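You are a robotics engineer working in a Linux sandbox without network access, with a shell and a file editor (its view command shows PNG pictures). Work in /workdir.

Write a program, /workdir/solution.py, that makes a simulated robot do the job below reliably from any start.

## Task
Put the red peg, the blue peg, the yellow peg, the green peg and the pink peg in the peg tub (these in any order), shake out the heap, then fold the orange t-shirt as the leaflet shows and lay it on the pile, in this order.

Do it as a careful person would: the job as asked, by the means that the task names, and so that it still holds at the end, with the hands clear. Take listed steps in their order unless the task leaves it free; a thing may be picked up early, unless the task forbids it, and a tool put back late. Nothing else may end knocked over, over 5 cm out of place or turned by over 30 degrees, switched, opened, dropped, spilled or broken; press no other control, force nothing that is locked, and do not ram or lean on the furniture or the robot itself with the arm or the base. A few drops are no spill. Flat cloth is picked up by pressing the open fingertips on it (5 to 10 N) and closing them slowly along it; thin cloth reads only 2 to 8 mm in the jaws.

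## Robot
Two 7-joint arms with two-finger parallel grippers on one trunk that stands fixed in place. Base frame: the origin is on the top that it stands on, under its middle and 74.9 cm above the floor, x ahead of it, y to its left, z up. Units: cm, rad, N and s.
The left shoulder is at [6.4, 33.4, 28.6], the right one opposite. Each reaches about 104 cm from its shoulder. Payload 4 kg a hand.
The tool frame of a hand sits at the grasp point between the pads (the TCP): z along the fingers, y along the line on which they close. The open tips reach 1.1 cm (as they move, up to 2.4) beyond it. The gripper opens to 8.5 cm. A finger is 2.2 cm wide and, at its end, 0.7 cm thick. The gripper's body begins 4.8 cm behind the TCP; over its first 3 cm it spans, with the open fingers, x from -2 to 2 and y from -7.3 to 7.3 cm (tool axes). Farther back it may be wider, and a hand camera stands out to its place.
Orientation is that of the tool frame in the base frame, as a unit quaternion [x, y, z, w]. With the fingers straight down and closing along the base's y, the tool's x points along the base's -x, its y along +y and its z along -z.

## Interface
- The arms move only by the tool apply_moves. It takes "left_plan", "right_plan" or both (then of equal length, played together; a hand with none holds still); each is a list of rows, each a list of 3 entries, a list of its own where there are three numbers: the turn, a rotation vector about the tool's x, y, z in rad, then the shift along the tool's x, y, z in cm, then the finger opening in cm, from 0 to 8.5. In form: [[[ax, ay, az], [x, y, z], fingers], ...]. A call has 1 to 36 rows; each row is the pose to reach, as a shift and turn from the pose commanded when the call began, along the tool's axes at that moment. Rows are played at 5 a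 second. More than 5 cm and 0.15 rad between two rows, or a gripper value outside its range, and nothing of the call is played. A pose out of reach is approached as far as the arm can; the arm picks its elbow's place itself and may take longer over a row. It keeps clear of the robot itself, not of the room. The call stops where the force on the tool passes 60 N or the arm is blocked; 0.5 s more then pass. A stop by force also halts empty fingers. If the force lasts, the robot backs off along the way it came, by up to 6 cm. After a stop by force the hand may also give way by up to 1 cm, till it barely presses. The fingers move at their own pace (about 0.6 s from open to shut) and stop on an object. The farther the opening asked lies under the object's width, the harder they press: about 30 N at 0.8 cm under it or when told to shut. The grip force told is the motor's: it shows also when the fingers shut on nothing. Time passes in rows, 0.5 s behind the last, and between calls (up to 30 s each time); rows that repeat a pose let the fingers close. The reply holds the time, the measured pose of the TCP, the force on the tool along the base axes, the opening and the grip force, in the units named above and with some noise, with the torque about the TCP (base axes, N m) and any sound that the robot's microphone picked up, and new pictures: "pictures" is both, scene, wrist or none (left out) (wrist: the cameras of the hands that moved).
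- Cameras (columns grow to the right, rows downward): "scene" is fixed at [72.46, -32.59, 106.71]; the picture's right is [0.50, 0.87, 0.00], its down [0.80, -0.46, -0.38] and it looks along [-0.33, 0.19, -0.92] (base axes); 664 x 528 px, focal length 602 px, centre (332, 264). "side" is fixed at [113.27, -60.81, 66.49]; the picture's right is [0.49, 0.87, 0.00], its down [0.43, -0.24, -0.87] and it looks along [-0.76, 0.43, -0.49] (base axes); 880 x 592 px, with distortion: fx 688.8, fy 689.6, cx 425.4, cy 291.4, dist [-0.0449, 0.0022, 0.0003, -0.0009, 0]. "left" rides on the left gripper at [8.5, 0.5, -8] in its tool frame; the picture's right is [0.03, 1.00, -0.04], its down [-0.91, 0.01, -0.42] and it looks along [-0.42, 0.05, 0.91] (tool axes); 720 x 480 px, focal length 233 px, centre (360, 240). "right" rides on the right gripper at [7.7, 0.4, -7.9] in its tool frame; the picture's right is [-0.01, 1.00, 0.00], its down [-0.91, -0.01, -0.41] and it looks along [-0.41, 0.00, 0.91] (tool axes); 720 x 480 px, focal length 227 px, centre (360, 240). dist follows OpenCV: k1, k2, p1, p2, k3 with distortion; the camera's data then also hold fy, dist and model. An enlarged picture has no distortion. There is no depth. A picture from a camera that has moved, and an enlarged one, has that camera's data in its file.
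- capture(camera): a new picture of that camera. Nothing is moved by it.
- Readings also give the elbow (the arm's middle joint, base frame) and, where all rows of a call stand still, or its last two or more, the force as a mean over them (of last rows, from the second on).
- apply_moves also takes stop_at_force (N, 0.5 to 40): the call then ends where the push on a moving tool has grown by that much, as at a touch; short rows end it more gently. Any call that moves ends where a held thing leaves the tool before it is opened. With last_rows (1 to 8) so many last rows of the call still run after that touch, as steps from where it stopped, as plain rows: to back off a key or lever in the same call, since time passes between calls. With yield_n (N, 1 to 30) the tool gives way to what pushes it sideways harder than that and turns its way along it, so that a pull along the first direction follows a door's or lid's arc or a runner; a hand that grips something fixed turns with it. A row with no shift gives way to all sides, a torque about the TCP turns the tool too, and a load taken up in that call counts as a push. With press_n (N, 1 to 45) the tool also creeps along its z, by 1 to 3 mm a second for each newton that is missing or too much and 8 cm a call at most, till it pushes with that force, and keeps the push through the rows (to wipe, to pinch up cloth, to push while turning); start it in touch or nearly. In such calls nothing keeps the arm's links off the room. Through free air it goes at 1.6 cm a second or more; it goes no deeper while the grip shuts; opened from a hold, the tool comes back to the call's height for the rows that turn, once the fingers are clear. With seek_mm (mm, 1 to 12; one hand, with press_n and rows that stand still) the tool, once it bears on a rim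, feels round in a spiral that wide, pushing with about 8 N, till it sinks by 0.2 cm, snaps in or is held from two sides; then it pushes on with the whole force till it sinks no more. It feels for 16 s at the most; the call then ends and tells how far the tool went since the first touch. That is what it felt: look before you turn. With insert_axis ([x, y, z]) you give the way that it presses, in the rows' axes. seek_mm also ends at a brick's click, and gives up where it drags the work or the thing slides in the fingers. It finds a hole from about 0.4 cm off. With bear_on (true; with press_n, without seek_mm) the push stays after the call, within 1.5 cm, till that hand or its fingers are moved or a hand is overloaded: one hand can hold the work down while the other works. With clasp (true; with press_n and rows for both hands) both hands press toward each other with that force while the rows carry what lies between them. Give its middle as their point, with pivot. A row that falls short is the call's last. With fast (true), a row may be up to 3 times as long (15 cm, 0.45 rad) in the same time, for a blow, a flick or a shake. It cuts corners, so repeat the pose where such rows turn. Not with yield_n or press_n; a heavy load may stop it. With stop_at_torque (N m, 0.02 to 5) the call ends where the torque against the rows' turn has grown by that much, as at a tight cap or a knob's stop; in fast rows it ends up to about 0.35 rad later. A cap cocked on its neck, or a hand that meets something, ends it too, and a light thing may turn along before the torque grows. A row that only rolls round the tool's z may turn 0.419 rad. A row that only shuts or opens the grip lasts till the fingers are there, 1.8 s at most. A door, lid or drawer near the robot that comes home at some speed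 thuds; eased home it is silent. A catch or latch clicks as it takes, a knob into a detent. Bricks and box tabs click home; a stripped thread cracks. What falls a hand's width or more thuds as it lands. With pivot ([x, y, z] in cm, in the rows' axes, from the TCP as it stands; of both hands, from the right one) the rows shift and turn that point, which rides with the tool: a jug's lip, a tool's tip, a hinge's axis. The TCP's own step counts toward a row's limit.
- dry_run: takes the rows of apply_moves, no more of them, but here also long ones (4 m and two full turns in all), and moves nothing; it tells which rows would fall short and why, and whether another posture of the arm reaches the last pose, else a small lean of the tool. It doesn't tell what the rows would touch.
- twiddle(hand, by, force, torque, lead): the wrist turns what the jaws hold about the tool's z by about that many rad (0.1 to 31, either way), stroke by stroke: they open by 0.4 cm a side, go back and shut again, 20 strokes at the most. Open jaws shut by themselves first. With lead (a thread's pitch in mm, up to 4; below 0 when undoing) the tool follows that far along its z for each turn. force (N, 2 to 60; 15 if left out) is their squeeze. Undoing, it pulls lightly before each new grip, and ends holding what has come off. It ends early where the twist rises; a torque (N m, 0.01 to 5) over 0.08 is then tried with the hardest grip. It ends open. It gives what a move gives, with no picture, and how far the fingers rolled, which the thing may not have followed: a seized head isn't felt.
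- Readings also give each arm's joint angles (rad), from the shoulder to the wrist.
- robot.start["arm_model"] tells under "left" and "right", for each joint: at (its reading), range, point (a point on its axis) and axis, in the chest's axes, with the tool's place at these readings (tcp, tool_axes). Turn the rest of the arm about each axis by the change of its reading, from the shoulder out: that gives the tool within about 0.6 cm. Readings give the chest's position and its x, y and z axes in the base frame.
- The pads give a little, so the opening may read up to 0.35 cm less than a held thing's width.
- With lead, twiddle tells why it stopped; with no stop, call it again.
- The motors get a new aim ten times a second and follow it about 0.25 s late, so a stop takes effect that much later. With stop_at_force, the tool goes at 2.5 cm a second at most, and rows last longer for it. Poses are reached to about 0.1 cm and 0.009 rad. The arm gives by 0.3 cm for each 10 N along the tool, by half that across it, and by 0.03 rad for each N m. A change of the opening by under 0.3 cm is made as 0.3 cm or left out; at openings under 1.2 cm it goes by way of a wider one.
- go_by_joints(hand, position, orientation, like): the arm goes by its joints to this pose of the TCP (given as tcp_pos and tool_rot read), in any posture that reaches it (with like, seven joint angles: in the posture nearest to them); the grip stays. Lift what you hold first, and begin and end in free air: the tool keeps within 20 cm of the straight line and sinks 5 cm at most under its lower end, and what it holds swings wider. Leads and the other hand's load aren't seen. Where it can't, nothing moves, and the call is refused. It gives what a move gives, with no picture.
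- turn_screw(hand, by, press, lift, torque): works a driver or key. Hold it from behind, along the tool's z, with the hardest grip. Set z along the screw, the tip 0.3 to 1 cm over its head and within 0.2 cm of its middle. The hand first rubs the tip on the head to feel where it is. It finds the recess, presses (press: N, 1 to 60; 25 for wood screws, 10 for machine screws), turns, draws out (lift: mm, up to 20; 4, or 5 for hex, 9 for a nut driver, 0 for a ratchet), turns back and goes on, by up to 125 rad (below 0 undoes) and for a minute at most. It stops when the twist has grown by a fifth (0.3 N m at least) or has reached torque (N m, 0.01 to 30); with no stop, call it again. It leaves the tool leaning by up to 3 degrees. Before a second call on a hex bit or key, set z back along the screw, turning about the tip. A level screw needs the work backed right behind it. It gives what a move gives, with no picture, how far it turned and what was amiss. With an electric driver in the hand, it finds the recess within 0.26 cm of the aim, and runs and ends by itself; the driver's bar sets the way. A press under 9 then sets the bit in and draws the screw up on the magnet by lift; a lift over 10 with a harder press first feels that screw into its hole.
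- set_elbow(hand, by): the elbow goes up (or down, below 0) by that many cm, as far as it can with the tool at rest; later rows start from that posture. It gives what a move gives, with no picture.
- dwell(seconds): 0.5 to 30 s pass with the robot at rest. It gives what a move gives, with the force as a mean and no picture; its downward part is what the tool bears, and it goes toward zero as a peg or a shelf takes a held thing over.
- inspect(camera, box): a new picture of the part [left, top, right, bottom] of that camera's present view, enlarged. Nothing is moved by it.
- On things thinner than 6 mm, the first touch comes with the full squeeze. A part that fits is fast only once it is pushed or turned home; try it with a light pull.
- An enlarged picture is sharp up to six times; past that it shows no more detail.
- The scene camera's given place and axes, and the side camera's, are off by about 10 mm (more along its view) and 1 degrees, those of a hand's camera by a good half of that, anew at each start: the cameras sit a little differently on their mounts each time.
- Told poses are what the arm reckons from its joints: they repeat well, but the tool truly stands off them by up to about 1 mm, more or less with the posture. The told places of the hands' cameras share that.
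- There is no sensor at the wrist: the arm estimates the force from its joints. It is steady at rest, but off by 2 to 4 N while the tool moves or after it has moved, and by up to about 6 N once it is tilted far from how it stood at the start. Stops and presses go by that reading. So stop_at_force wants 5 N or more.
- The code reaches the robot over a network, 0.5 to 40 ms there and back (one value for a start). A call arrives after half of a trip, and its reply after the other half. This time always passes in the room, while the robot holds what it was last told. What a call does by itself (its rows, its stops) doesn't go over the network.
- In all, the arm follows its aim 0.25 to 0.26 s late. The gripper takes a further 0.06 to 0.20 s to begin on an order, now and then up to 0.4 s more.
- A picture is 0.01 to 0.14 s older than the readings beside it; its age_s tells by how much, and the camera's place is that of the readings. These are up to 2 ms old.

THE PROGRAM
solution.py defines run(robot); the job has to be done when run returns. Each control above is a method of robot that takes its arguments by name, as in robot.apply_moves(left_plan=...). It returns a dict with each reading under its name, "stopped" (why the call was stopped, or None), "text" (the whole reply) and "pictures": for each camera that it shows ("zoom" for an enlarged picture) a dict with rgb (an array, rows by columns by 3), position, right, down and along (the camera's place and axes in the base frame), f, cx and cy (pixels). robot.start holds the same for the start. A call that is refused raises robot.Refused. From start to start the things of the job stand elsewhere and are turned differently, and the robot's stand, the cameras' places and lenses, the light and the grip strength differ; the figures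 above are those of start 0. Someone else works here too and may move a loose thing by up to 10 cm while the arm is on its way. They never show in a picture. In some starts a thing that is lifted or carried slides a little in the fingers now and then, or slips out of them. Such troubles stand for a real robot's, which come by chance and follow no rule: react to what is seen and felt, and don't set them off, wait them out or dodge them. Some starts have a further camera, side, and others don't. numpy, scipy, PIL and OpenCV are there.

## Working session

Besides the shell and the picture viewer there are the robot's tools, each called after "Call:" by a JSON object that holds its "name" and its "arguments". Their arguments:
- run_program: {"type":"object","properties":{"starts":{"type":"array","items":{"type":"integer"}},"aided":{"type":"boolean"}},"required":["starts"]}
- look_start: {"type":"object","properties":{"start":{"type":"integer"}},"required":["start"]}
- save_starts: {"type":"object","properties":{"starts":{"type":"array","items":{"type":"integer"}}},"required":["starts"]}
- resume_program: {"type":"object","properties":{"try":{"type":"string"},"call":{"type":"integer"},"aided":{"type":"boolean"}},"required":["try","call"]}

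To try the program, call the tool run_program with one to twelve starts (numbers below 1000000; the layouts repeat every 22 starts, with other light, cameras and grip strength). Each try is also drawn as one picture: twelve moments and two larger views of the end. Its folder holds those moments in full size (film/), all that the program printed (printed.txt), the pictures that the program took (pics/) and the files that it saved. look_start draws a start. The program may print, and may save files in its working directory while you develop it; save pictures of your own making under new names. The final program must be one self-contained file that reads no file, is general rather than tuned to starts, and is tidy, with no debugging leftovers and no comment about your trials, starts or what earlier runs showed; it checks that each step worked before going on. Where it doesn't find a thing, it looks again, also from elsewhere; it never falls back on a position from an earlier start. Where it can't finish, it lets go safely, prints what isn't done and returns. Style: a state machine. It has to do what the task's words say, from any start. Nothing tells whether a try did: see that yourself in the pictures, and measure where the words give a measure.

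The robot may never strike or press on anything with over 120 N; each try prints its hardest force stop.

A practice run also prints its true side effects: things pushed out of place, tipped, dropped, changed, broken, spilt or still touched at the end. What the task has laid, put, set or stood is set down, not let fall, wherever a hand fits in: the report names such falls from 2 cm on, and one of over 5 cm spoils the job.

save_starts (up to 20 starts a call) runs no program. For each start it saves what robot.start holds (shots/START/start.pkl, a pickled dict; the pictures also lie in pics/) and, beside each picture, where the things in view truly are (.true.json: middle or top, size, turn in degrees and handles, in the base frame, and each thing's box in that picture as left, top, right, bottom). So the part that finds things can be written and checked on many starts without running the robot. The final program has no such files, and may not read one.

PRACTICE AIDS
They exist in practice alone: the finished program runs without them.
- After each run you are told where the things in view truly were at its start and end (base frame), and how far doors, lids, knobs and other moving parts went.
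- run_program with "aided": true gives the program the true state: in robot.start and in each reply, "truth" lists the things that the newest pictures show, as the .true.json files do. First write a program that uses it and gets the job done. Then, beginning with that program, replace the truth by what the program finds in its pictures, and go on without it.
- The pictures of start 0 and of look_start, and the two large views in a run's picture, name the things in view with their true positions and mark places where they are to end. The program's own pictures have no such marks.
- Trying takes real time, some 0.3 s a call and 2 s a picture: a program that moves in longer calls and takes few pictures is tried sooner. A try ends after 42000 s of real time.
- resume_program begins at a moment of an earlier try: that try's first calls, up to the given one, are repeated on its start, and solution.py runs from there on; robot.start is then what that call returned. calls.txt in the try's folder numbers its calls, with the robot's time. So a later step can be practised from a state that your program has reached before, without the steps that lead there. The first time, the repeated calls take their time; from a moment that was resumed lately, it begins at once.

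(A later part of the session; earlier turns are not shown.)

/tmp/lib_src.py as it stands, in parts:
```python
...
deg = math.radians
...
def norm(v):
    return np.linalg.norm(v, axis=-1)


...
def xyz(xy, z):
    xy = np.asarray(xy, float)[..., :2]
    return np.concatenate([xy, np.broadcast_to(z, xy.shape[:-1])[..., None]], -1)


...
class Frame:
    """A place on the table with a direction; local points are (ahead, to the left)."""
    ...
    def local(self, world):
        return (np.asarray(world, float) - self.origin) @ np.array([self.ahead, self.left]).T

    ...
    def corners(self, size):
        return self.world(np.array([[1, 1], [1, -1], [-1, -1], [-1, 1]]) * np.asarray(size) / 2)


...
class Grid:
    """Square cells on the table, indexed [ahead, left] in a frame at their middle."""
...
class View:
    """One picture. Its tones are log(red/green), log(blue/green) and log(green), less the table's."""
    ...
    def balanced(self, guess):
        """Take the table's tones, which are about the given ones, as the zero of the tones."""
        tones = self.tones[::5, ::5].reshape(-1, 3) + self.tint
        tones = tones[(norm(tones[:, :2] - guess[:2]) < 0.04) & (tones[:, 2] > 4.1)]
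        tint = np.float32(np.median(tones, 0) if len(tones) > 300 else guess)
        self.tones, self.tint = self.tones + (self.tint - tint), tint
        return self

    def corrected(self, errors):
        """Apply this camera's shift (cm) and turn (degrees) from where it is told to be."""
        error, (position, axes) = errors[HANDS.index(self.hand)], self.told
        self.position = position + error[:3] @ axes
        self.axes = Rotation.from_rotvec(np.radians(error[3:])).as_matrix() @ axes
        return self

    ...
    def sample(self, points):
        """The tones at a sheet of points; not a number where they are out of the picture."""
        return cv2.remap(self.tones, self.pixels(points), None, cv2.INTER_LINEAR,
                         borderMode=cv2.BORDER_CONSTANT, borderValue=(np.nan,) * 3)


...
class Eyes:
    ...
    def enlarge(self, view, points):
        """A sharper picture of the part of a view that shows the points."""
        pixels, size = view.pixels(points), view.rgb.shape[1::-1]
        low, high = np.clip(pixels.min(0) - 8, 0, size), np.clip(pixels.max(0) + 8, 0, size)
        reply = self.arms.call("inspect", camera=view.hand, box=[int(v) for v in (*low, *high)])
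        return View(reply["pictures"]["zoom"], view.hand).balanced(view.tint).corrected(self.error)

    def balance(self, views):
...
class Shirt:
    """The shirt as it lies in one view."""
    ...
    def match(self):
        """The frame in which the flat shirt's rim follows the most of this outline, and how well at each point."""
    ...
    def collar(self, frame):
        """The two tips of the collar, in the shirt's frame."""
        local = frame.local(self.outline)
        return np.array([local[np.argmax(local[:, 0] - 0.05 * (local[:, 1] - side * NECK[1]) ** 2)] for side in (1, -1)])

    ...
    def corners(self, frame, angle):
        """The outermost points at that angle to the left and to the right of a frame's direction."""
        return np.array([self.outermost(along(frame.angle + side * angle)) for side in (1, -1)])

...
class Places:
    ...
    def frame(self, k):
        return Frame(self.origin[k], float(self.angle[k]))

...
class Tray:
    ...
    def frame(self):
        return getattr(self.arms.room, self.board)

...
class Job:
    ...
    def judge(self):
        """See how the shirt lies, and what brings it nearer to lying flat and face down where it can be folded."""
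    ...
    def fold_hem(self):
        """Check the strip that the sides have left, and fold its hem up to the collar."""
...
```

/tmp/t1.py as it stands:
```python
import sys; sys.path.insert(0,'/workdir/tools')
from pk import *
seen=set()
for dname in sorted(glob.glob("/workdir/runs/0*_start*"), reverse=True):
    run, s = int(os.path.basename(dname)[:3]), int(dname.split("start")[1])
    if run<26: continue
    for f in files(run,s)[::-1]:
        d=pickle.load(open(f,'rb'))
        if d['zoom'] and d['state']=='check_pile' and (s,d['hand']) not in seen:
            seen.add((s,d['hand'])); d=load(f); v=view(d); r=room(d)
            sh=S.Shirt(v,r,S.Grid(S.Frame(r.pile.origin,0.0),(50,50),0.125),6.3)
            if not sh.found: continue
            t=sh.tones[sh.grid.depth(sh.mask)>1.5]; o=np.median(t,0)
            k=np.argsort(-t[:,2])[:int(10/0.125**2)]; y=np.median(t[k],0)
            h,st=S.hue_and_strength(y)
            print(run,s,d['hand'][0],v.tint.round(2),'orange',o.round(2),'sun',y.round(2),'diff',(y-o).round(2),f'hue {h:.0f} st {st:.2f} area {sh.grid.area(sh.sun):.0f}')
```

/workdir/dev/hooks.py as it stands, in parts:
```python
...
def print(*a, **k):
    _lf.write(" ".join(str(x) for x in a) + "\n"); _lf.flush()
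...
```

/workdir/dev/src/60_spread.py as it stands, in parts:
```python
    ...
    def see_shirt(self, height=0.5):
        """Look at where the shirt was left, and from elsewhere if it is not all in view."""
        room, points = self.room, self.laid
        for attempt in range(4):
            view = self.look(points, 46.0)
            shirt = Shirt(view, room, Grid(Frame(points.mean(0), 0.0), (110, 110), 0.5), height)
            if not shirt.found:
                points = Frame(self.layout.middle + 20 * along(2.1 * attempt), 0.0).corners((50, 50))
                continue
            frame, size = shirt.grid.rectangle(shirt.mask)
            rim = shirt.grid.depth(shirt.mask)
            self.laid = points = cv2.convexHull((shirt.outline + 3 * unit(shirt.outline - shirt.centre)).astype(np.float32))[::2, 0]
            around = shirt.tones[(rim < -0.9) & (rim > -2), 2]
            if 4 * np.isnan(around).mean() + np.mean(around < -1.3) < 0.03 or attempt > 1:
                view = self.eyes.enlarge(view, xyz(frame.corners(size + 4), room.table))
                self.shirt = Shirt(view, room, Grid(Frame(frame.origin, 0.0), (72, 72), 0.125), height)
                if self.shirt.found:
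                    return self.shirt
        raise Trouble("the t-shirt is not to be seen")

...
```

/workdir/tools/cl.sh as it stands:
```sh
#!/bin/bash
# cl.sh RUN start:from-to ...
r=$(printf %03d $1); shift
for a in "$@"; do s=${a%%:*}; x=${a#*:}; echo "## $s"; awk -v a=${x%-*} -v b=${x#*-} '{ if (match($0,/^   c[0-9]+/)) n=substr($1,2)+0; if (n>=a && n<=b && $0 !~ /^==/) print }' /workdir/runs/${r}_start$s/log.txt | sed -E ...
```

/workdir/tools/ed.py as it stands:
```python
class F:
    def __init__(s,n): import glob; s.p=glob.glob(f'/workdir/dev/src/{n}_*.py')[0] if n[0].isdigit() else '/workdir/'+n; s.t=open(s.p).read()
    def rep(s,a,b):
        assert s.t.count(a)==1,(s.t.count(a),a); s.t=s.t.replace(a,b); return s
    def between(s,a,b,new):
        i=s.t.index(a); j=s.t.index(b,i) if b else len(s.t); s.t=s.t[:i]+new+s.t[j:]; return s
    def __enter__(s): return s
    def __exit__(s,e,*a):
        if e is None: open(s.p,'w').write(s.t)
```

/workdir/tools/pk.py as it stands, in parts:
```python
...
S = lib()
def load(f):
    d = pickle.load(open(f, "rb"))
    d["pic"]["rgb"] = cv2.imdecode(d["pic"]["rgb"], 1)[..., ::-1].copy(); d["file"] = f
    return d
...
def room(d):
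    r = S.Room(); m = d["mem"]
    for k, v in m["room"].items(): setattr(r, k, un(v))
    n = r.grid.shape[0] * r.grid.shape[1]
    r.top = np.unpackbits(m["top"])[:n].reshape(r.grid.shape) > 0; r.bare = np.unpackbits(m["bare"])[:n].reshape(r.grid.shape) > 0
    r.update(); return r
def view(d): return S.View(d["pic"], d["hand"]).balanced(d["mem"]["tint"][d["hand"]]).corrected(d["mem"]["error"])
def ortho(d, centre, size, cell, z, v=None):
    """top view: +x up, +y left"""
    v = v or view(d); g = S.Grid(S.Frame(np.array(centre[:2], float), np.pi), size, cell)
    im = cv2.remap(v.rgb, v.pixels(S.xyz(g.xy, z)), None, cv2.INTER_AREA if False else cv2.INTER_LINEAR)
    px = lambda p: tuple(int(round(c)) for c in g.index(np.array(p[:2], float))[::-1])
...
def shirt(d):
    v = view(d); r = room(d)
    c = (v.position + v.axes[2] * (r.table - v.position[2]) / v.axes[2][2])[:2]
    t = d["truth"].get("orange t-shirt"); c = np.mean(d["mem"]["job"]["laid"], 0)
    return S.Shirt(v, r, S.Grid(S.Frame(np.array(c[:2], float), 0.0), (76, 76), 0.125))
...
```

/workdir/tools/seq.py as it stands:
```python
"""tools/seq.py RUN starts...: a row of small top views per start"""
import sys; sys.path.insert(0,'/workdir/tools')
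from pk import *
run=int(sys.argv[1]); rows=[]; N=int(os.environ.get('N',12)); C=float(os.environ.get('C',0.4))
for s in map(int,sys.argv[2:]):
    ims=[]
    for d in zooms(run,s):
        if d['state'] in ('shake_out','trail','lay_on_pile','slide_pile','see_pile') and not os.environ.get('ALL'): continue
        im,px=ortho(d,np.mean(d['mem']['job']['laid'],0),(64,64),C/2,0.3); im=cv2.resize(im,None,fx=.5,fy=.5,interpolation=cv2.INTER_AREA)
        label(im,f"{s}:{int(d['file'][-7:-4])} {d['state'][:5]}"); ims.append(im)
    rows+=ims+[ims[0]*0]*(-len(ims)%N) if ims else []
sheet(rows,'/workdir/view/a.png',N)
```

```bash
cd /workdir && python3 - <<'EOF'
import sys; sys.path.insert(0,'tools')
from ed import F
with F('22') as f:
    f.rep('''"""A sharper picture of the part of a view that shows the points."""''','''"""A sharper picture of the part of a view that shows the four points."""''')
    f.rep('''        return View(reply["pictures"]["zoom"], view.hand).balanced(view.tint).corrected(self.error)
''','''        return View(reply["pictures"]["zoom"], view.hand).corrected(self.error).balanced_like(view, points)
''')
with F('20') as f:
    f.rep('''    def corrected(''','''    def balanced_like(self, other, corners):
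        """Balance a picture that has a colour cast of its own by another view of the same four-sided patch."""
        patch = np.linspace(np.linspace(*corners[:2], 30), np.linspace(*corners[:1:-1], 30), 30)
        return self.balanced(np.nanmedian(self.sample(patch) - other.sample(patch), (0, 1)))

    def corrected(''')
with F('tools/pk.py') as f:
    f.rep('''def view(d): return''','''def view(d):
    if d["zoom"] and "raw" not in d:
        p = view(load(d["file"][:-7] + f"{int(d['file'][-7:-4]) - 1:03d}.pkl")); z = S.View(d["pic"], d["hand"]).corrected(d["mem"]["error"])
        return z.balanced_like(p, S.xyz(S.Frame(np.mean(d["mem"]["job"]["laid"], 0), 0.0).corners((40, 40)), d["mem"]["room"]["table"]))
    return''')
EOF
cd tools; python3 /tmp/t1.py | sed 's/  */ /g' | cut -c1-150 | head -24; (timeout 500 python3 gain.py 5.48 34 45 58 63 64 44 50 > /tmp/g1.txt 2>&1 &  timeout 500 python3 gain.py 5.48 34 47 51 57 59 65 > /tmp/g2.txt 2>&1; wait); cat /tmp/g1.txt /tmp/g2.txt
```

```text
34 65 l [-0.12 -0.17 4.86] orange [ 0.67 -0.33 -0.23] sun [ 0.29 -0.85 0.26] diff [-0.37 -0.52 0.49] hue -80 st 0.93 area 40
34 64 l [-0.22 -0.04 5.01] orange [ 0.68 -0.31 -0.31] sun [ 0.26 -0.78 0.36] diff [-0.42 -0.47 0.67] hue -81 st 0.85 area 49
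34 63 l [-0.08 -0.05 5.28] orange [ 0.59 -0.17 -0.39] sun [ 0.15 -0.5 0.21] diff [-0.45 -0.33 0.6 ] hue -88 st 0.56 area 50
34 59 l [-0.2 -0.09 5.14] orange [ 0.67 -0.33 -0.22] sun [ 0.19 -0.39 0.38] diff [-0.49 -0.05 0.6 ] hue -82 st 0.45 area 38
34 58 l [-0.1 -0.05 5.01] orange [ 0.61 -0.35 -0.39] sun [ 0.18 -0.77 0.31] diff [-0.43 -0.42 0.7 ] hue -86 st 0.83 area 50
34 57 r [-0.2 -0.18 5.07] orange [ 0.69 -0.15 -0.33] sun [ 0.25 -0.57 0.32] diff [-0.44 -0.42 0.65] hue -79 st 0.64 area 47
34 51 r [-0.11 -0.14 5.19] orange [ 0.6 -0.19 -0.25] sun [ 0.13 -0.43 0.34] diff [-0.48 -0.25 0.59] hue -90 st 0.49 area 48
34 50 r [-0.1 -0.11 4.95] orange [ 0.63 -0.32 -0.31] sun [ 0.23 -0.84 0.36] diff [-0.4 -0.52 0.66] hue -84 st 0.91 area 52
34 47 r [-0.14 -0.14 4.98] orange [ 0.69 -0.3 -0.35] sun [ 0.2 -0.75 0.38] diff [-0.49 -0.45 0.73] hue -85 st 0.81 area 53
34 45 l [-0.16 -0.13 5.11] orange [ 0.56 -0.17 -0.28] sun [ 0.2 -0.57 0.32] diff [-0.36 -0.4 0.6 ] hue -84 st 0.64 area 47
34 44 r [-0.12 -0.07 5.13] orange [ 0.59 -0.04 -0.29] sun [ 0.17 -0.35 0.37] diff [-0.42 -0.31 0.66] hue -85 st 0.41 area 43
32 41 l [-0.13 -0.1 4.91] orange [ 0.69 -0.25 -0.31] sun [ 0.24 -0.69 0.41] diff [-0.44 -0.44 0.72] hue -81 st 0.75 area 53
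32 40 r [-0.07 -0.05 5.15] orange [ 0.69 -0.26 -0.38] sun [ 0.15 -0.5 0.28] diff [-0.53 -0.24 0.65] hue -88 st 0.56 area 45
32 39 l [-0.2 -0.08 5.23] orange [ 0.58 -0.34 -0.35] sun [ 0.17 -0.67 0.29] diff [-0.42 -0.33 0.64] hue -87 st 0.73 area 49
32 37 r [-0.11 -0.09 5.13] orange [ 0.55 -0.24 -0.12] sun [ 0.11 -0.37 0.43] diff [-0.43 -0.13 0.55] hue -92 st 0.43 area 39
32 36 l [-0.07 -0.08 5.17] orange [ 0.6 -0.28 -0.51] sun [ 0.21 -0.81 0.09] diff [-0.39 -0.54 0.6 ] hue -85 st 0.88 area 45
32 35 l [-0.14 -0.05 5.14] orange [ 0.64 -0.23 -0.3 ] sun [ 0.19 -0.66 0.31] diff [-0.46 -0.42 0.61] hue -86 st 0.72 area 47
32 34 r [-0.08 -0.06 5.03] orange [ 0.62 -0.13 -0.19] sun [ 0.17 -0.62 0.44] diff [-0.45 -0.49 0.64] hue -87 st 0.68 area 48
32 29 r [-0.06 -0.17 5.11] orange [ 0.56 -0.2 -0.21] sun [ 0.07 -0.51 0.43] diff [-0.49 -0.31 0.64] hue -96 st 0.58 area 48
32 28 r [-0.23 -0.1 5.15] orange [ 0.66 -0.21 -0.36] sun [ 0.27 -0.63 0.31] diff [-0.39 -0.43 0.66] hue -79 st 0.71 area 50
32 24 r [-0.17 -0.23 4.93] orange [ 0.63 -0.18 -0.25] sun [ 0.19 -0.5 0.39] diff [-0.43 -0.32 0.64] hue -84 st 0.56 area 49
32 23 l [-0.08 -0.11 5.13] orange [ 0.64 -0.23 -0.28] sun [ 0.12 -0.62 0.38] diff [-0.52 -0.39 0.67] hue -91 st 0.68 area 50
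30 8 r [-0.02 -0.14 4.91] orange [ 0.6 -0.24 -0.2 ] sun [ 0.11 -0.48 0.51] diff [-0.49 -0.24 0.72] hue -92 st 0.54 area 47
30 7 r [-0.05 -0.07 5.11] orange [ 0.54 -0.08 -0.23] sun [ 0.12 -0.35 0.38] diff [-0.42 -0.27 0.61] hue -92 st 0.41 area 46
45 49 4.96 5.48 ['021 tub', '029 tub', '039 tub', '047 tub', '055 tub', '070 tub', '102 tub', '192 shirt 1066 610 False False', '240 shirt 999 580 False False', '342 shirt 1031 991 False False']
58 34 4.92 5.27 ['239 tub']
63 35 4.99 5.28 ['018 pile-', '021 tub', '021 board', '030 tub', '036 tub', '036 board', '050 board', '064 board', '064 yellow+', '078 board', '094 board', '102 tub', '194 shirt 713 680 False False', '209 pile-', '217 pile-', '252 board']
64 47 4.93 5.30 ['028 tub', '050 tub', '064 tub', '094 tub', '248 pile-', '282 pile-']
44 48 4.97 5.33 ['095 shirt 293 280 False False', '144 shirt 302 280 True True', '147 shirt 293 274 True True', '171 shirt 559 541 True True', '263 shirt 720 700 False False', '285 pile-', '308 shirt 360 352 True True', '310 pile-', '336 shirt 492 476 False False', '347 shirt 535 519 False False']
50 38 4.95 5.27 ['071 tub', '104 shirt 294 281 False False', '116 shirt 524 488 False False', '127 shirt 664 629 True True', '216 pile-', '231 pile~', '241 pile~', '257 shirt 477 456 True True']
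47 51 4.80 5.25 ['043 tub', '049 tub', '074 tub', '200 shirt 1094 735 False False', '214 shirt 1014 656 False False', '349 pile-']
51 33 4.95 5.37 ['114 shirt 534 514 True True', '228 pile~']
57 44 4.84 5.28 ['063 yellow+', '071 tub', '077 yellow+', '091 yellow+', '206 pile-', '290 pile~']
59 32 4.94 5.38 ['020 yellow~', '065 tub', '065 yellow+', '079 tub', '079 yellow+', '093 tub', '146 shirt 1124 1020 False False', '170 shirt 1011 990 False False']
65 38 4.69 5.19 ['018 pile~', '020 tub', '020 blue-', '035 tub', '044 tub', '050 tub', '066 tub', '080 tub', '089 tub', '095 tub', '110 shirt 639 476 True True', '121 shirt 603 489 True True', '135 shirt 651 419 False False', '138 shirt 646 424 False False', '149 shirt 479 328 True True', '160 shirt 496 399 False False', '174 shirt 697 449 False False', '188 shirt 1076 882 True True', '202 shirt 1012 920 False False', '216 shirt 1253 1134 False False', '230 shirt 1348 909 False False', '244 shirt 1034 668 False False', '254 shirt 707 605 False False', '266 shirt 363 272 False False', '268 pile-', '280 shirt 364 301 False False', '292 shirt 529 455 True True']
```

```bash
cd /workdir && python3 - <<'EOF'
import sys; sys.path.insert(0,'tools')
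from ed import F
with F('60') as f:
    f.rep('''                view = self.eyes.enlarge(view, xyz(frame.corners(size + 4), room.table))
                self.shirt = Shirt(view, room, Grid(Frame(frame.origin, 0.0), (72, 72), 0.125), height)
                if self.shirt.found:
                    return self.shirt
''','''                for picture in (self.eyes.enlarge(view, xyz(frame.corners(size + 4), room.table)), view):
                    self.shirt = Shirt(picture, room, Grid(Frame(frame.origin, 0.0), (72, 72), 0.125), height)
                    if self.shirt.found and self.shirt.area > 0.92 * shirt.area:
                        return self.shirt
''')
EOF
cat tools/pick.py; python3 tools/pick.py 34 45:229 45:240 45:251 45:330 45:342 45:352 64:192 64:204 64:215 64:227 64:237 65:230 65:244 65:254 65:266 51:185 51:195 51:205 2>&1 | tail -3; for s in 45 64 51; do grep -E "inspect" runs/034_start$s/log.txt | awk '{printf "%s ",$1}'; echo; done
```

```text
"""tools/pick.py RUN start:call ... -> larger top views"""
import sys; sys.path.insert(0,'/workdir/tools')
from pk import *
run=int(sys.argv[1]); ims=[]; C=float(os.environ.get('C',0.125)); Z=float(os.environ.get('Z',56))
for a in sys.argv[2:]:
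    p=list(map(int,a.split(':'))); r,s,c=([run]+p)[-3:]
    d=load(f"/workdir/runs/{r:03d}_start{s}/p{c:03d}.pkl"); t=d['truth'].get('orange t-shirt')
    im,px=ortho(d,t['centre'] if t else np.mean(d['mem']['job']['laid'],0),(Z,Z),C,t['centre'][2] if t else 0.3)
    label(im,f"{a} {d['state']} "+(f"open {t['lies_open']} top {t['top_z']-d['mem']['room']['table']:.1f}" if t else '')); ims.append(im)
sheet(ims,'/workdir/view/a.png',int(os.environ.get('N',4)))
    d = pickle.load(open(f, "rb"))
                    ~~~~^^^^^^^^^
FileNotFoundError: [Errno 2] No such file or directory: '/workdir/runs/034_start64/p204.pkl'
c121 c132 c143 c157 c175 c192 c212 c229 c240 c251 c254 c265 c278 c298 c312 c330 c342 c352 c363 c377 c390 
c112 c124 c135 c151 c164 c180 c193 c203 c215 c227 c237 c251 c264 c280 c293 c305 c316 c333 c348 c362 c365 c376 c388 
c103 c114 c126 c143 c158 c175 c185 c195 c205 c215 c231 c243 
```

```bash
cd /workdir && N=6 C=0.17 Z=52 python3 tools/pick.py 34 45:229 45:240 45:251 45:330 45:342 45:352 64:193 64:203 64:215 64:227 64:237 65:230 65:244 65:254 65:266 51:185 51:195 51:205 2>&1 | tail -3
```

```text
/workdir/view/a.png (918, 1836, 3)
```

View /workdir/view/a.png

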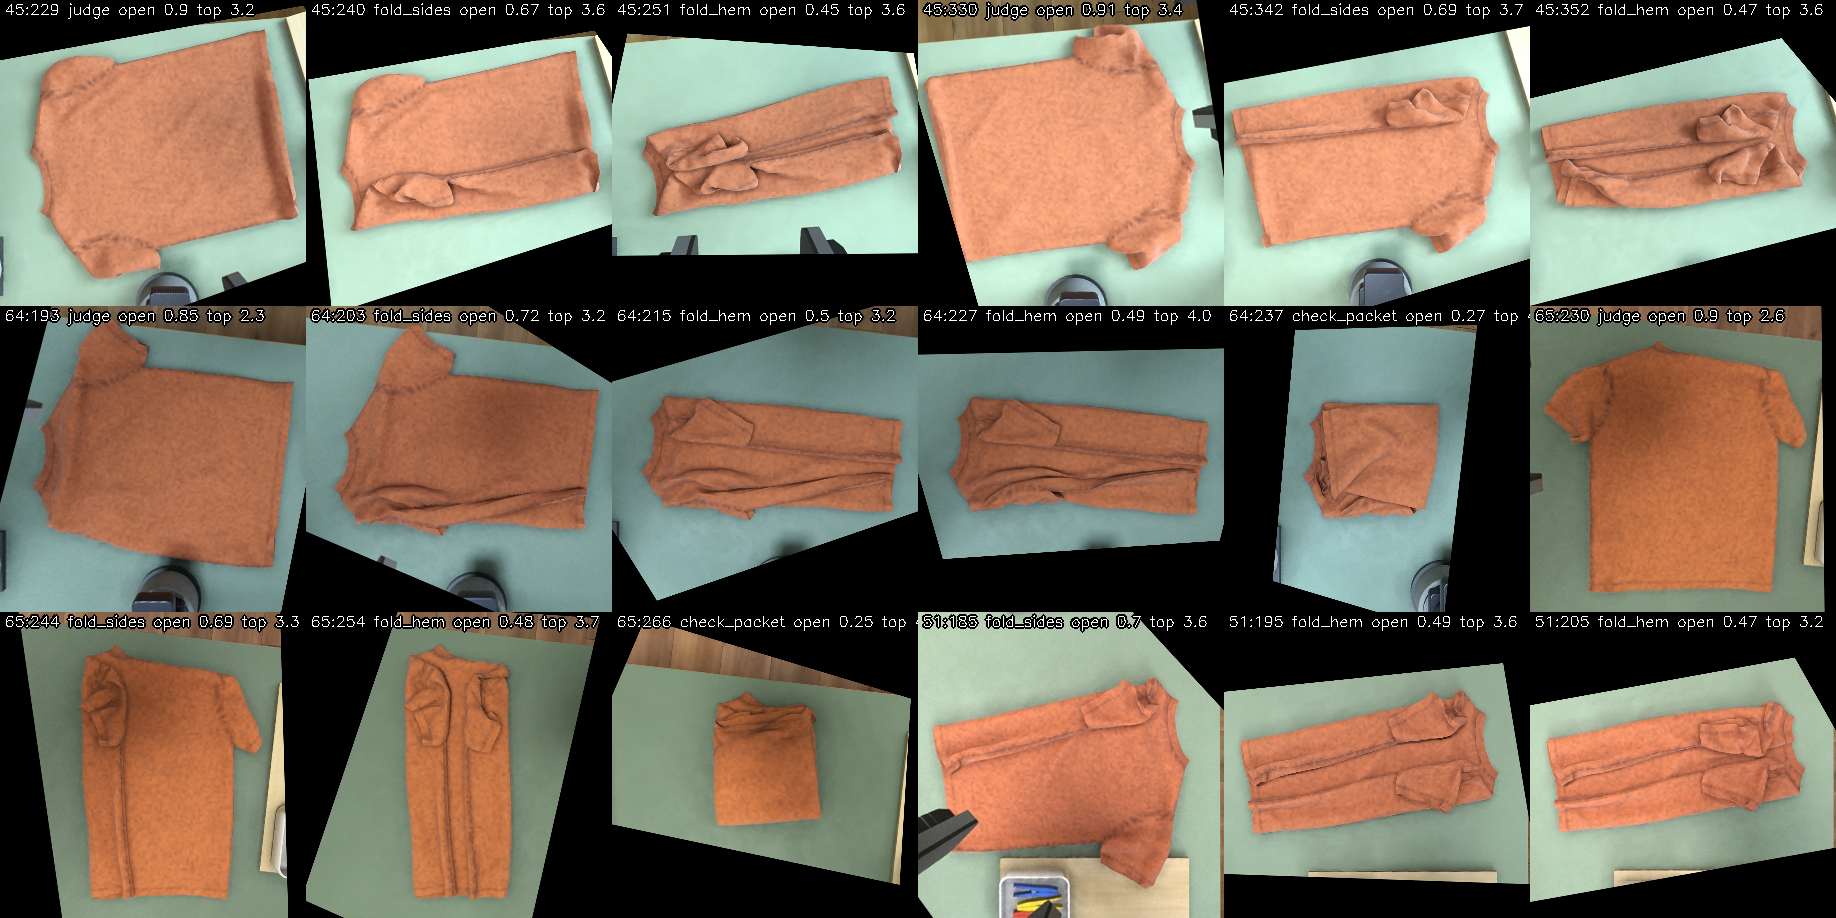

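```bash
cd /workdir/tools && cat > lays.py <<'EOF'
"""how the shirt lies at each judge that is nearly ready: lays.py RUN..."""
from pk import *
import re
for run in map(int,sys.argv[1:]):
  for dname in sorted(glob.glob(f"/workdir/runs/{run:03d}_start*"),key=lambda n:int(n.split('start')[1])):
    s=int(dname.split('start')[1]); L=open(dname+'/log.txt').read().split('\n'); prev=''; out=[]; was=None
    for i,l in enumerate(L):
        m=re.match(r'== (lay_by_hem|lay_by_shoulders|shake_out)',l)
        if m: prev={'lay_by_hem':'H','lay_by_shoulders':'S','shake_out':'D'}[m[1]]
        m=re.match(r'   M c(\d+) fold_hem.*width=(\S+) out=(\S+).*w3=(\S+) w20=(\S+) w35=(\S+)',l)
        if m: out.append(f'=>w{m[4]}/{m[6]} o{float(m[3]):.1f}')
        m=re.match(r'   M c(\d+) judge.*area=(\S+)',l)
        if m:
            if float(m[2])<1150: out.append(prev); was=float(re.search(r'sun=(\S+)',l)[1])>3; continue
            d=load(f'{dname}/p{int(m[1]):03d}.pkl'); sh=shirt(d); fr,fo=sh.match(); loc=fr.local(sh.outline)
            sl=[(side*loc[(loc[:,0]>24)][:,1]).max() for side in (1,-1)]; c=sh.collar(fr)
            ho=S.norm(fr.local(sh.corners(fr,S.deg(135)))-[S.HEM,S.HEM*S.MIRROR]).max()
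            out.append(f"{prev}{'f' if was else ''}{'^' if sh.face_up else ''}[s{sl[0]:.0f},{sl[1]:.0f} c{c[0,0]:.1f},{c[1,0]:.1f} h{ho:.1f} a{sh.area:.0f}]"); was=sh.face_up
    print(run,s,' '.join(out),flush=True)
EOF
(python3 lays.py 34 > /tmp/g1.txt 2>&1 & python3 lays.py 32 > /tmp/g2.txt 2>&1; wait); cat /tmp/g1.txt /tmp/g2.txt
```

```text
34 44 D S D S^[s20,23 c36.4,39.6 h1.1 a1234] Hf[s22,23 c41.5,41.9 h3.2 a1283] S[s21,24 c38.0,38.0 h0.4 a1285] H[s21,22 c42.9,42.4 h0.7 a1398] =>w16.9/17.2 o0.8 D S^[s22,21 c41.9,42.1 h1.4 a1298] Hf[s23,24 c42.5,42.8 h2.0 a1429] H[s15,22 c41.5,42.1 h1.3 a1224] H[s15,22 c41.9,42.0 h1.7 a1237]
34 45 D H^[s20,20 c42.3,41.0 h1.5 a1346] H S[s23,22 c42.3,38.9 h1.0 a1349] H[s19,19 c42.5,42.3 h1.0 a1371] =>w17/14.3 o0.9 D S[s20,22 c41.2,39.3 h1.4 a1292] H[s20,22 c41.8,42.2 h1.3 a1364] =>w14.6/17.1 o0.8
34 47 D S[s23,22 c40.0,38.7 h1.2 a1300] H[s20,23 c42.4,42.6 h0.9 a1394] H S S H H[s18,20 c42.2,41.3 h0.9 a1314] =>w16.9/17.1 o0.8
34 50 D H Hf[s21,19 c42.2,42.7 h3.9 a1303] S[s22,23 c42.5,42.5 h2.1 a1401] =>w16.8/18.5 o0.2
34 51 D S[s24,25 c40.5,40.7 h3.8 a1287] S[s21,24 c41.5,41.7 h1.8 a1312] =>w16.2/18.4 o1.6 =>w16.2/16.5 o0.8
34 57 D Sf[s24,22 c38.2,36.5 h1.2 a1258] H[s20,22 c42.7,42.1 h0.7 a1341] =>w16.9/17.3 o0.8
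34 58 D S[s23,22 c42.1,40.9 h0.8 a1343] =>w16.9/17.4 o0.4
34 59 D S H[s20,20 c42.1,42.6 h0.7 a1330] =>w16.3/17.2 o0.5
34 61 
34 63 D S[s23,21 c40.0,36.6 h1.5 a1268] H[s22,22 c42.2,42.3 h1.1 a1375] =>w16.3/17 o0.4
34 64 D H^[s24,17 c42.6,42.5 h1.4 a1334] H S[s15,23 c41.8,41.5 h0.4 a1287] =>w16/18.7 o1.7 =>w16.3/18.9 o1.9 D S S
34 65 D D H S H[s20,18 c42.1,42.3 h6.0 a1253] S[s24,21 c42.1,39.7 h0.6 a1347] =>w16.6/17.7 o0.3
32 23 D D H[s26,22 c41.3,42.0 h0.9 a1343] H[s26,22 c41.0,41.6 h1.8 a1335] H[s26,22 c41.0,41.6 h1.7 a1335] S[s20,21 c42.6,41.3 h2.5 a1269] H[s19,19 c40.3,40.7 h0.5 a1272] H[s20,21 c41.3,42.4 h1.2 a1354] =>w15.5/16.5 o0.5
32 24 D Sf[s23,23 c40.8,37.3 h1.9 a1284] H[s20,20 c42.2,42.1 h0.6 a1362] =>w16.1/16.5 o0.8
32 28 D Hf^[s23,17 c41.3,38.6 h3.5 a1165] S H[s19,19 c42.4,42.2 h2.8 a1270] =>w15.7/16.5 o0.6
32 29 D S[s20,23 c40.3,38.2 h2.1 a1307] H[s19,19 c42.8,42.2 h1.2 a1350] =>w14.8/16.2 o0.3
32 34 D Sf[s24,23 c38.2,37.4 h1.1 a1285] H[s21,22 c42.3,42.0 h1.4 a1341] =>w15.3/16.3 o0.9
32 35 D Hf[s19,21 c42.8,42.2 h0.6 a1362] =>w13.4/17.9 o1.5
32 36 D S[s20,23 c42.0,41.9 h1.5 a1303] =>w14.6/17.8 o0.6
32 37 D Hf^[s22,18 c42.7,41.0 h4.5 a1178] Sf[s19,23 c35.1,36.2 h1.8 a1170] H[s20,21 c42.4,42.1 h0.6 a1363] =>w16.4/16.9 o0.7
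32 39 D S[s25,23 c41.8,38.2 h2.2 a1349] H[s20,22 c42.1,42.0 h1.1 a1349] =>w15.3/15.8 o0.7
32 40 D S H[s19,19 c42.3,42.7 h0.2 a1342] =>w14.8/15.8 o0.8 D S^[s22,23 c38.4,40.2 h0.4 a1264] Hf[s19,17 c41.7,42.5 h0.8 a1272] =>w16/21.3 o2.5 =>w16/17.3 o0.7 =>w16/17.5 o0.7
32 41 D S[s23,22 c41.5,38.5 h0.8 a1322] H[s21,19 c42.3,42.5 h1.2 a1360] =>w15.1/14.2 o1.5 D S[s24,24 c42.9,41.5 h2.4 a1368] =>w16.2/17.2 o0.8
32 42 D H^[s19,21 c41.6,42.1 h2.9 a1311] =>w15.3/15.7 o1.1 =>w15.4/15.7 o1.2 =>w15.9/15.8 o1.1 =>w16/15.7 o1.1 =>w16.1/15.7 o1.1 =>w16.2/15.7 o1.1 =>w16.1/15.6 o1.1 =>w16.1/15.7 o1.1 D
```

```bash
cd /workdir && W=215 tools/cl.sh 34 64:331-352 47:200-216; N=6 C=0.2 Z=60 python3 tools/pick.py 34 64:316 64:333 64:348 47:200 47:214 44:129 2>&1 | tail -1
```

```text
## 64
c331 m3 R[25.6,17.9,35.5] h120 l[0,-0] o3.96 F[-0,-0,-0]
c332 capture
c333 inspect 
M c333 judge hem=0.0376 top=41.1 hem_off=34.6 collar_off=2.63 body=0.539 yoke=1 area=902 sun=48.1 fold=194 move=21.6 at [28.0, 49.0] 260 open 0.63
c334 m36 L[34.3,21.9,23.6] h-160 l[20,3] o3.64 F[2,0,2] sw9 R[34.9,10.9,4.4] h-12 l[0,0] o3.56 F[0,0,0] sw9 !! left hand out of reach: row 24 (row 24: the arm would meet the other arm; short by 0.5 cm and 0.035 rad)
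c335 dwell
c336 set_elb R[34.9,10.9,4.4] h-12 l[0,0] o3.56 F[-1,1,-1] sw8
c337 set_elb L[34.3,21.9,23.5] h-160 l[20,3] o3.64 F[2,1,0] sw6
c338 m17 L[7.7,15,4.4] h-175 l[38,3] o3.64 F[3,-1,2] sw22 R[34.8,10.8,4.2] h-10 l[-0,-0] o3.56 F[0,-1,-2] sw7
c339 set_elb L[7.7,15,4.4] h-175 l[37,3] o3.64 F[2,0,2]
REFUSED go_by_joints go_by_joints was refused: it found no way there; nothing moved
lay_by_shoulders: go_by_joints was refused: it found no way there; nothing moved
c341 m1 L[7.6,15,4.8] h-175 l[37,3] o2.8 F[3,0,1] R[34.8,10.8,4.6] h-10 l[-0,-0] o2.76 F[2,2,-0] sw7
c342 m2 L[7.6,15,7.7] h-175 l[37,3] o2.84 F[3,1,-0] R[39.8,7.6,7.6] h-10 l[-0,0] o2.76 F[2,0,-0] sw7
c343 m21 L[41.8,44.1,36.1] h-75 l[0,-0] o3.12 F[-1,-1,-0] sw13 R[41.9,-44,36] h-0 l[0,0] o3.08 F[0,1,-1]
c344 set_elb L[41.8,44.1,36.1] h-75 l[0,-0] o3.12 F[-1,1,1] sw8
c345 go_by_j L[41.8,44.1,36.1] h-75 l[0,-0] o3.12 F[0,-0,-1] sw7
c346 m12 R[25.5,18.1,35.4] h120 l[0,-0] o3.96 F[-0,-2,-1]
c347 capture
c348 inspect 
M c348 judge hem=0.035 top=41.6 hem_off=34.7 collar_off=2.65 body=0.539 yoke=1 area=902 sun=47.9 fold=194 move=21.6 at [28.0, 49.0] 260 open 0.63
c349 m36 L[34.2,22.4,23.9] h-158 l[10,4] o3.64 F[2,-0,0] R[34.7,10.8,4.4] h-12 l[-0,0] o3.56 F[2,-0,0] sw10 !! left hand out of reach: row 23 (row 23: the arm would meet the other arm; short by 1.0 cm and 0.087 rad)
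c350 dwell
c351 set_elb R[34.7,10.8,4.3] h-12 l[-0,-0] o3.56 F[1,1,-1] sw9
c352 m18 L[34.3,22.3,24] h-159 l[11,4] o3.6 F[2,1,1] R[34.9,10.8,4.3] h-13 l[0,0] o3.56 F[0,0,-0] sw9 !! left hand out of reach: row 2 (row 2: the arm would meet the other arm; short by 1.0 cm and 0.087 rad)
## 47
c200 inspect 
M c200 judge hem=23.6 top=27.5 hem_off=5.33 collar_off=2.01 body=0.889 yoke=0.894 area=1094 sun=0 fold=15.9 move=14.1 at [74.0, -5.0] 217 open 0.75
c201 m15 L[39.9,-15.4,4.3] h-52 l[0,0] o3.64 F[-0,1,1] R[51,-34.8,4.8] h-52 l[-0,-0] o3.64 F[1,-0,-0] sw8
c202 m4 L[39.7,-15.7,-0.2] h-53 l[-0,0] o3.64 F[3,0,1] R[51.2,-34.8,-0.1] h-52 l[-0,0] o3.68 F[1,2,6] sw8
c203 m1 L[40.7,-15,-0.2] h-53 l[-0,-0] o0.36 F[1,0,5] R[52.2,-34.1,-0.1] h-53 l[1,-0] o0.69 F[2,3,12] sw8
c204 m9 L[58.1,-4.5,48.3] h-45 l[29,-21] o0.36 F[2,-0,-3] R[69.3,-23.6,47.9] h-45 l[35,6] o0.64 F[0,4,-0]
c205 dwell
c206 m4 L[57.8,-3.8,48.4] h-46 l[29,-21] o0.36 F[3,-4,0] R[69.7,-23.6,48.5] h-45 l[35,6] o0.64 F[-2,4,1] !! stopped in row 2 (left hand): TOUCH
c207 m8 L[57.7,-3.7,48.4] h-45 l[29,-21] o0.36 F[2,-3,-0] R[69.6,-23.6,48.5] h-45 l[35,6] o0.64 F[-1,5,0]
c208 m20 L[38.9,-15.5,0.5] h-45 l[-11,-8] o0.36 F[0,1,0] R[49.9,-35,0.4] h-45 l[0,-0] o0.6 F[2,3,0] sw7
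c209 m1 L[38.9,-15.5,0.9] h-45 l[-11,-8] o3.96 F[1,2,-0] R[49.9,-35,0.3] h-45 l[0,-0] o3.96 F[2,1,-0] sw7
c210 m1 L[38.9,-15.5,0.5] h-45 l[-11,-11] o3.96 F[2,1,-0] sw6 R[49.9,-35,0.5] h-45 l[-0,-0] o3.96 F[2,2,-0] sw7
c211 m2 L[38.9,-15.4,7.6] h-45 l[-11,-11] o3.96 F[0,1,-1] R[49.8,-35,7.4] h-45 l[0,-0] o4.0 F[1,1,-0] sw7
c212 m16 L[41.9,44,35.9] h-30 l[-0,0] o3.96 F[-1,2,-0] R[54.2,-12.3,35.7] h-45 l[-0,0] o4.0 F[1,0,-1]
c213 capture
c214 inspect 
M c214 judge hem=22.7 top=13.4 hem_off=6.05 collar_off=2.84 body=0.874 yoke=0.81 area=1013 sun=0 fold=43.2 move=14.1 at [72.0, -5.0] 219 open 0.69
c215 m15 L[62.8,4.6,4.8] h-51 l[4,-5] o3.56 F[1,1,1] R[75.6,-12.8,4.6] h65 l[11,23] o4.28 F[2,0,-1] sw14
c216 set_elb R[75.6,-12.9,4.6] h65 l[11,23] o4.28 F[1,1,-1]
FileNotFoundError: [Errno 2] No such file or directory: '/workdir/runs/034_start44/p129.pkl'
```

View /workdir/view/a.png

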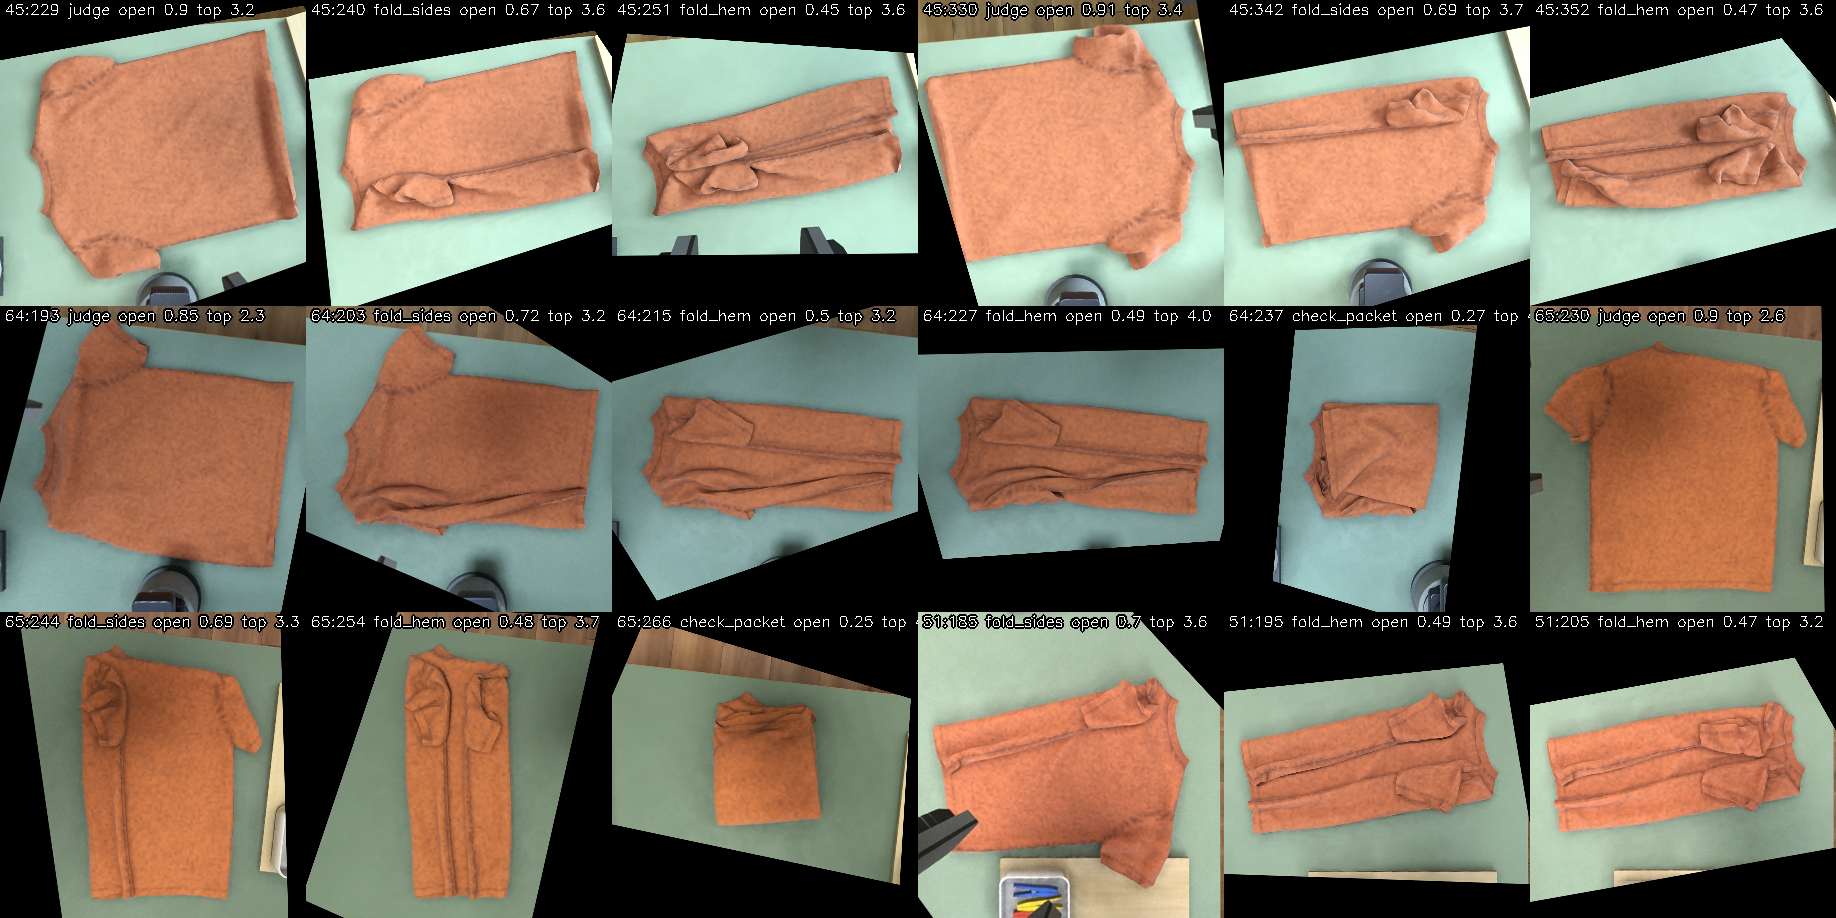

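```bash
cd /workdir && grep -n -B14 "closed on nothing" runs/034_start47/log.txt | sed -E 's/\[[0-9]+s\] t=[0-9.]+ //' | cut -c1-190; python3 tools/seq.py 34 47
```

```text
206-   c167 apply_m4 R[57,-37.1,-0.2] h31 l[0,-0] o3.04 F[0,0,4] sw7
207-   c168 apply_m1 R[56.6,-36.3,-0.2] h31 l[1,-0] o0.32 F[1,-2,9] sw7
208-   c169 apply_m10 R[49.1,-24.3,0.7] h31 l[-1,0] o0.32 F[2,0,2] sw7
209-   c170 apply_m1 R[49.1,-24.3,0.7] h31 l[-1,0] o3.51 F[1,0,1] sw7
210-   c171 apply_m1 R[48.5,-23.5,0.8] h31 l[0,0] o3.51 F[1,1,0] sw7
211-   c172 apply_m2 R[48.5,-23.4,7.8] h31 l[0,0] o3.51 F[1,2,-1] sw7
212-   c173 apply_m10 R[82.6,-19.1,4.4] h31 l[27,16] o3.51 F[1,0,-1] sw9
213-   c174 set_elb R[82.6,-19.1,4.4] h31 l[27,16] o3.51 F[0,0,-0] sw4
214-   c175 apply_m4 R[82.6,-19.1,-0.3] h32 l[27,16] o3.51 F[0,0,-0] sw5
215-   c176 apply_m1 R[82,-18.2,-0.4] h32 l[27,16] o0.0 F[2,0,1] sw5
216-   c177 apply_m5 R[82.3,-18.3,-0.6] h32 l[27,16] o4.16 F[2,0,2] sw5
217-   c178 apply_m1 R[81.6,-17.5,-0.4] h32 l[27,16] o0.0 F[1,-1,3] sw5
218-   c179 apply_m5 R[82,-17.7,-0.7] h31 l[27,16] o4.63 F[2,1,3] sw5
219-   c180 apply_m1 R[81.1,-16.8,-0.3] h32 l[26,16] o0.0 F[1,-1,7] sw5
220:fold_sides: the fingers closed on nothing
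/workdir/view/a.png (320, 1920, 3)
```

```bash
cd /workdir && cat > tools/pinches.py <<'EOF'
import re,glob,sys,numpy as np
rows=[]
for run in sys.argv[1:]:
  for f in glob.glob(f'/workdir/runs/{int(run):03d}_start*/log.txt'):
    st='';last={};table=0
    for l in open(f):
        m=re.match(r'== (\w+)',l)
        if m: st=m[1]
        m=re.search(r"'table': (?:np.float64\()?([-\d.]+)",l)
        if m: table=float(m[1])
        for m in re.finditer(r'([LR])\[([^\]]+)\] h(\S+) l\[([^\]]+)\] o(\S+) F\[([^\]]+)\]',l):
            p=eval(m[2]);le=eval(m[4]);o=float(m[5]);F=eval(m[6]); h=np.radians(float(m[3]))
            if 'apply_m1 ' in l and st in('trail','relay','fold_sides','fold_hem','tuck','lay_on_pile') and last.get(m[1],(0,))[0]>2.8 and o<2.5:
                rows.append((le[0]*np.cos(h)+le[1]*np.sin(h),F[2],o,p[2]-table,last[m[1]][1],st,f[14:26]+l.split()[0],p))
            last[m[1]]=(o,F[2])
a=np.array([r[:5] for r in rows])
for lo,hi in ((-60,-25),(-25,-10),(-10,-3),(-3,3),(3,10),(10,20),(20,28),(28,35),(35,45),(45,60)):
    b=a[(a[:,0]>=lo)&(a[:,0]<hi)]
    if len(b): print(lo,hi,len(b),'F',np.percentile(b[:,1],[5,50,95]),'z',np.percentile(b[:,3],[5,50,95]).round(2),'miss',(b[:,2]<0.08).sum())
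for r in rows:
    if r[2]<0.08: print(np.round(r[:5],1).tolist(),*r[5:])
EOF
python3 tools/pinches.py 31 32 34
```

```text
-60 -25 29 F [ 4.   9.  14.6] z [0.15 0.29 0.82] miss 0
-25 -10 90 F [ 3.45  8.   17.55] z [0.12 0.3  0.83] miss 0
-10 -3 55 F [ 4.7  9.  20.6] z [0.18 0.3  0.77] miss 0
-3 3 225 F [ 1.  7. 18.] z [0.18 0.33 5.1 ] miss 18
3 10 29 F [ 3.   5.  10.2] z [0.14 0.28 0.44] miss 0
10 20 45 F [ 2.  5. 11.] z [0.11 0.23 0.9 ] miss 0
20 28 8 F [ 5.   7.  12.6] z [0.26 0.41 0.9 ] miss 0
28 35 6 F [ 1.5  6.5 13.5] z [0.04 0.16 0.87] miss 3
35 45 9 F [2.  2.  5.2] z [0.11 0.2  0.24] miss 0
[-0.0, 1.0, 0.0, 5.2, 1.0] fold_hem 032_start42/c201 (24, -10.9, 4.5)
[0.1, 0.0, 0.0, 5.1, 0.0] fold_hem 032_start42/c203 (23.9, -10.1, 4.4)
[-0.0, -1.0, 0.0, 5.1, 0.0] fold_hem 032_start42/c205 (23.9, -9.2, 4.4)
[-0.0, 0.0, 0.0, 5.2, -1.0] fold_hem 032_start42/c216 (24.3, -10.7, 4.5)
[-0.0, 1.0, 0.0, 5.2, 1.0] fold_hem 032_start42/c218 (24.3, -9.8, 4.5)
[-0.0, 1.0, 0.0, 5.1, 0.0] fold_hem 032_start42/c220 (24, -9.1, 4.4)
[-0.0, 0.0, 0.0, 5.2, 0.0] fold_hem 032_start42/c230 (24.5, -10.9, 4.5)
[-0.0, 0.0, 0.0, 5.1, 1.0] fold_hem 032_start42/c232 (24.5, -10, 4.4)
[-0.0, 1.0, 0.0, 5.1, 1.0] fold_hem 032_start42/c234 (24.4, -9.2, 4.4)
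[-0.0, 1.0, 0.0, 5.2, 0.0] fold_hem 032_start42/c244 (24.8, -11, 4.5)
[-0.0, -1.0, 0.0, 5.2, 1.0] fold_hem 032_start42/c246 (24.8, -10.2, 4.5)
[-0.0, 0.0, 0.0, 5.1, 1.0] fold_hem 032_start42/c248 (24.7, -9.3, 4.4)
[-0.0, 1.0, 0.0, 5.1, 1.0] fold_hem 032_start42/c258 (25, -11.1, 4.4)
[-0.0, 1.0, 0.0, 5.2, 2.0] fold_hem 032_start42/c260 (24.9, -10.2, 4.5)
[-0.0, 1.0, 0.0, 5.0, 1.0] fold_hem 032_start42/c262 (24.7, -9.4, 4.3)
[-0.0, 0.0, 0.0, 5.2, 0.0] fold_hem 032_start42/c272 (25.4, -11.2, 4.5)
[-0.0, 1.0, 0.0, 5.1, 1.0] fold_hem 032_start42/c274 (25.4, -10.4, 4.4)
[-0.0, 0.0, 0.0, 5.0, 0.0] fold_hem 032_start42/c276 (25.3, -9.6, 4.3)
[31.4, 1.0, 0.0, 0.0, 0.0] fold_sides 034_start47/c176 (82, -18.2, -0.4)
[31.4, 3.0, 0.0, 0.0, 2.0] fold_sides 034_start47/c178 (81.6, -17.5, -0.4)
[30.5, 7.0, 0.0, 0.1, 3.0] fold_sides 034_start47/c180 (81.1, -16.8, -0.3)
```

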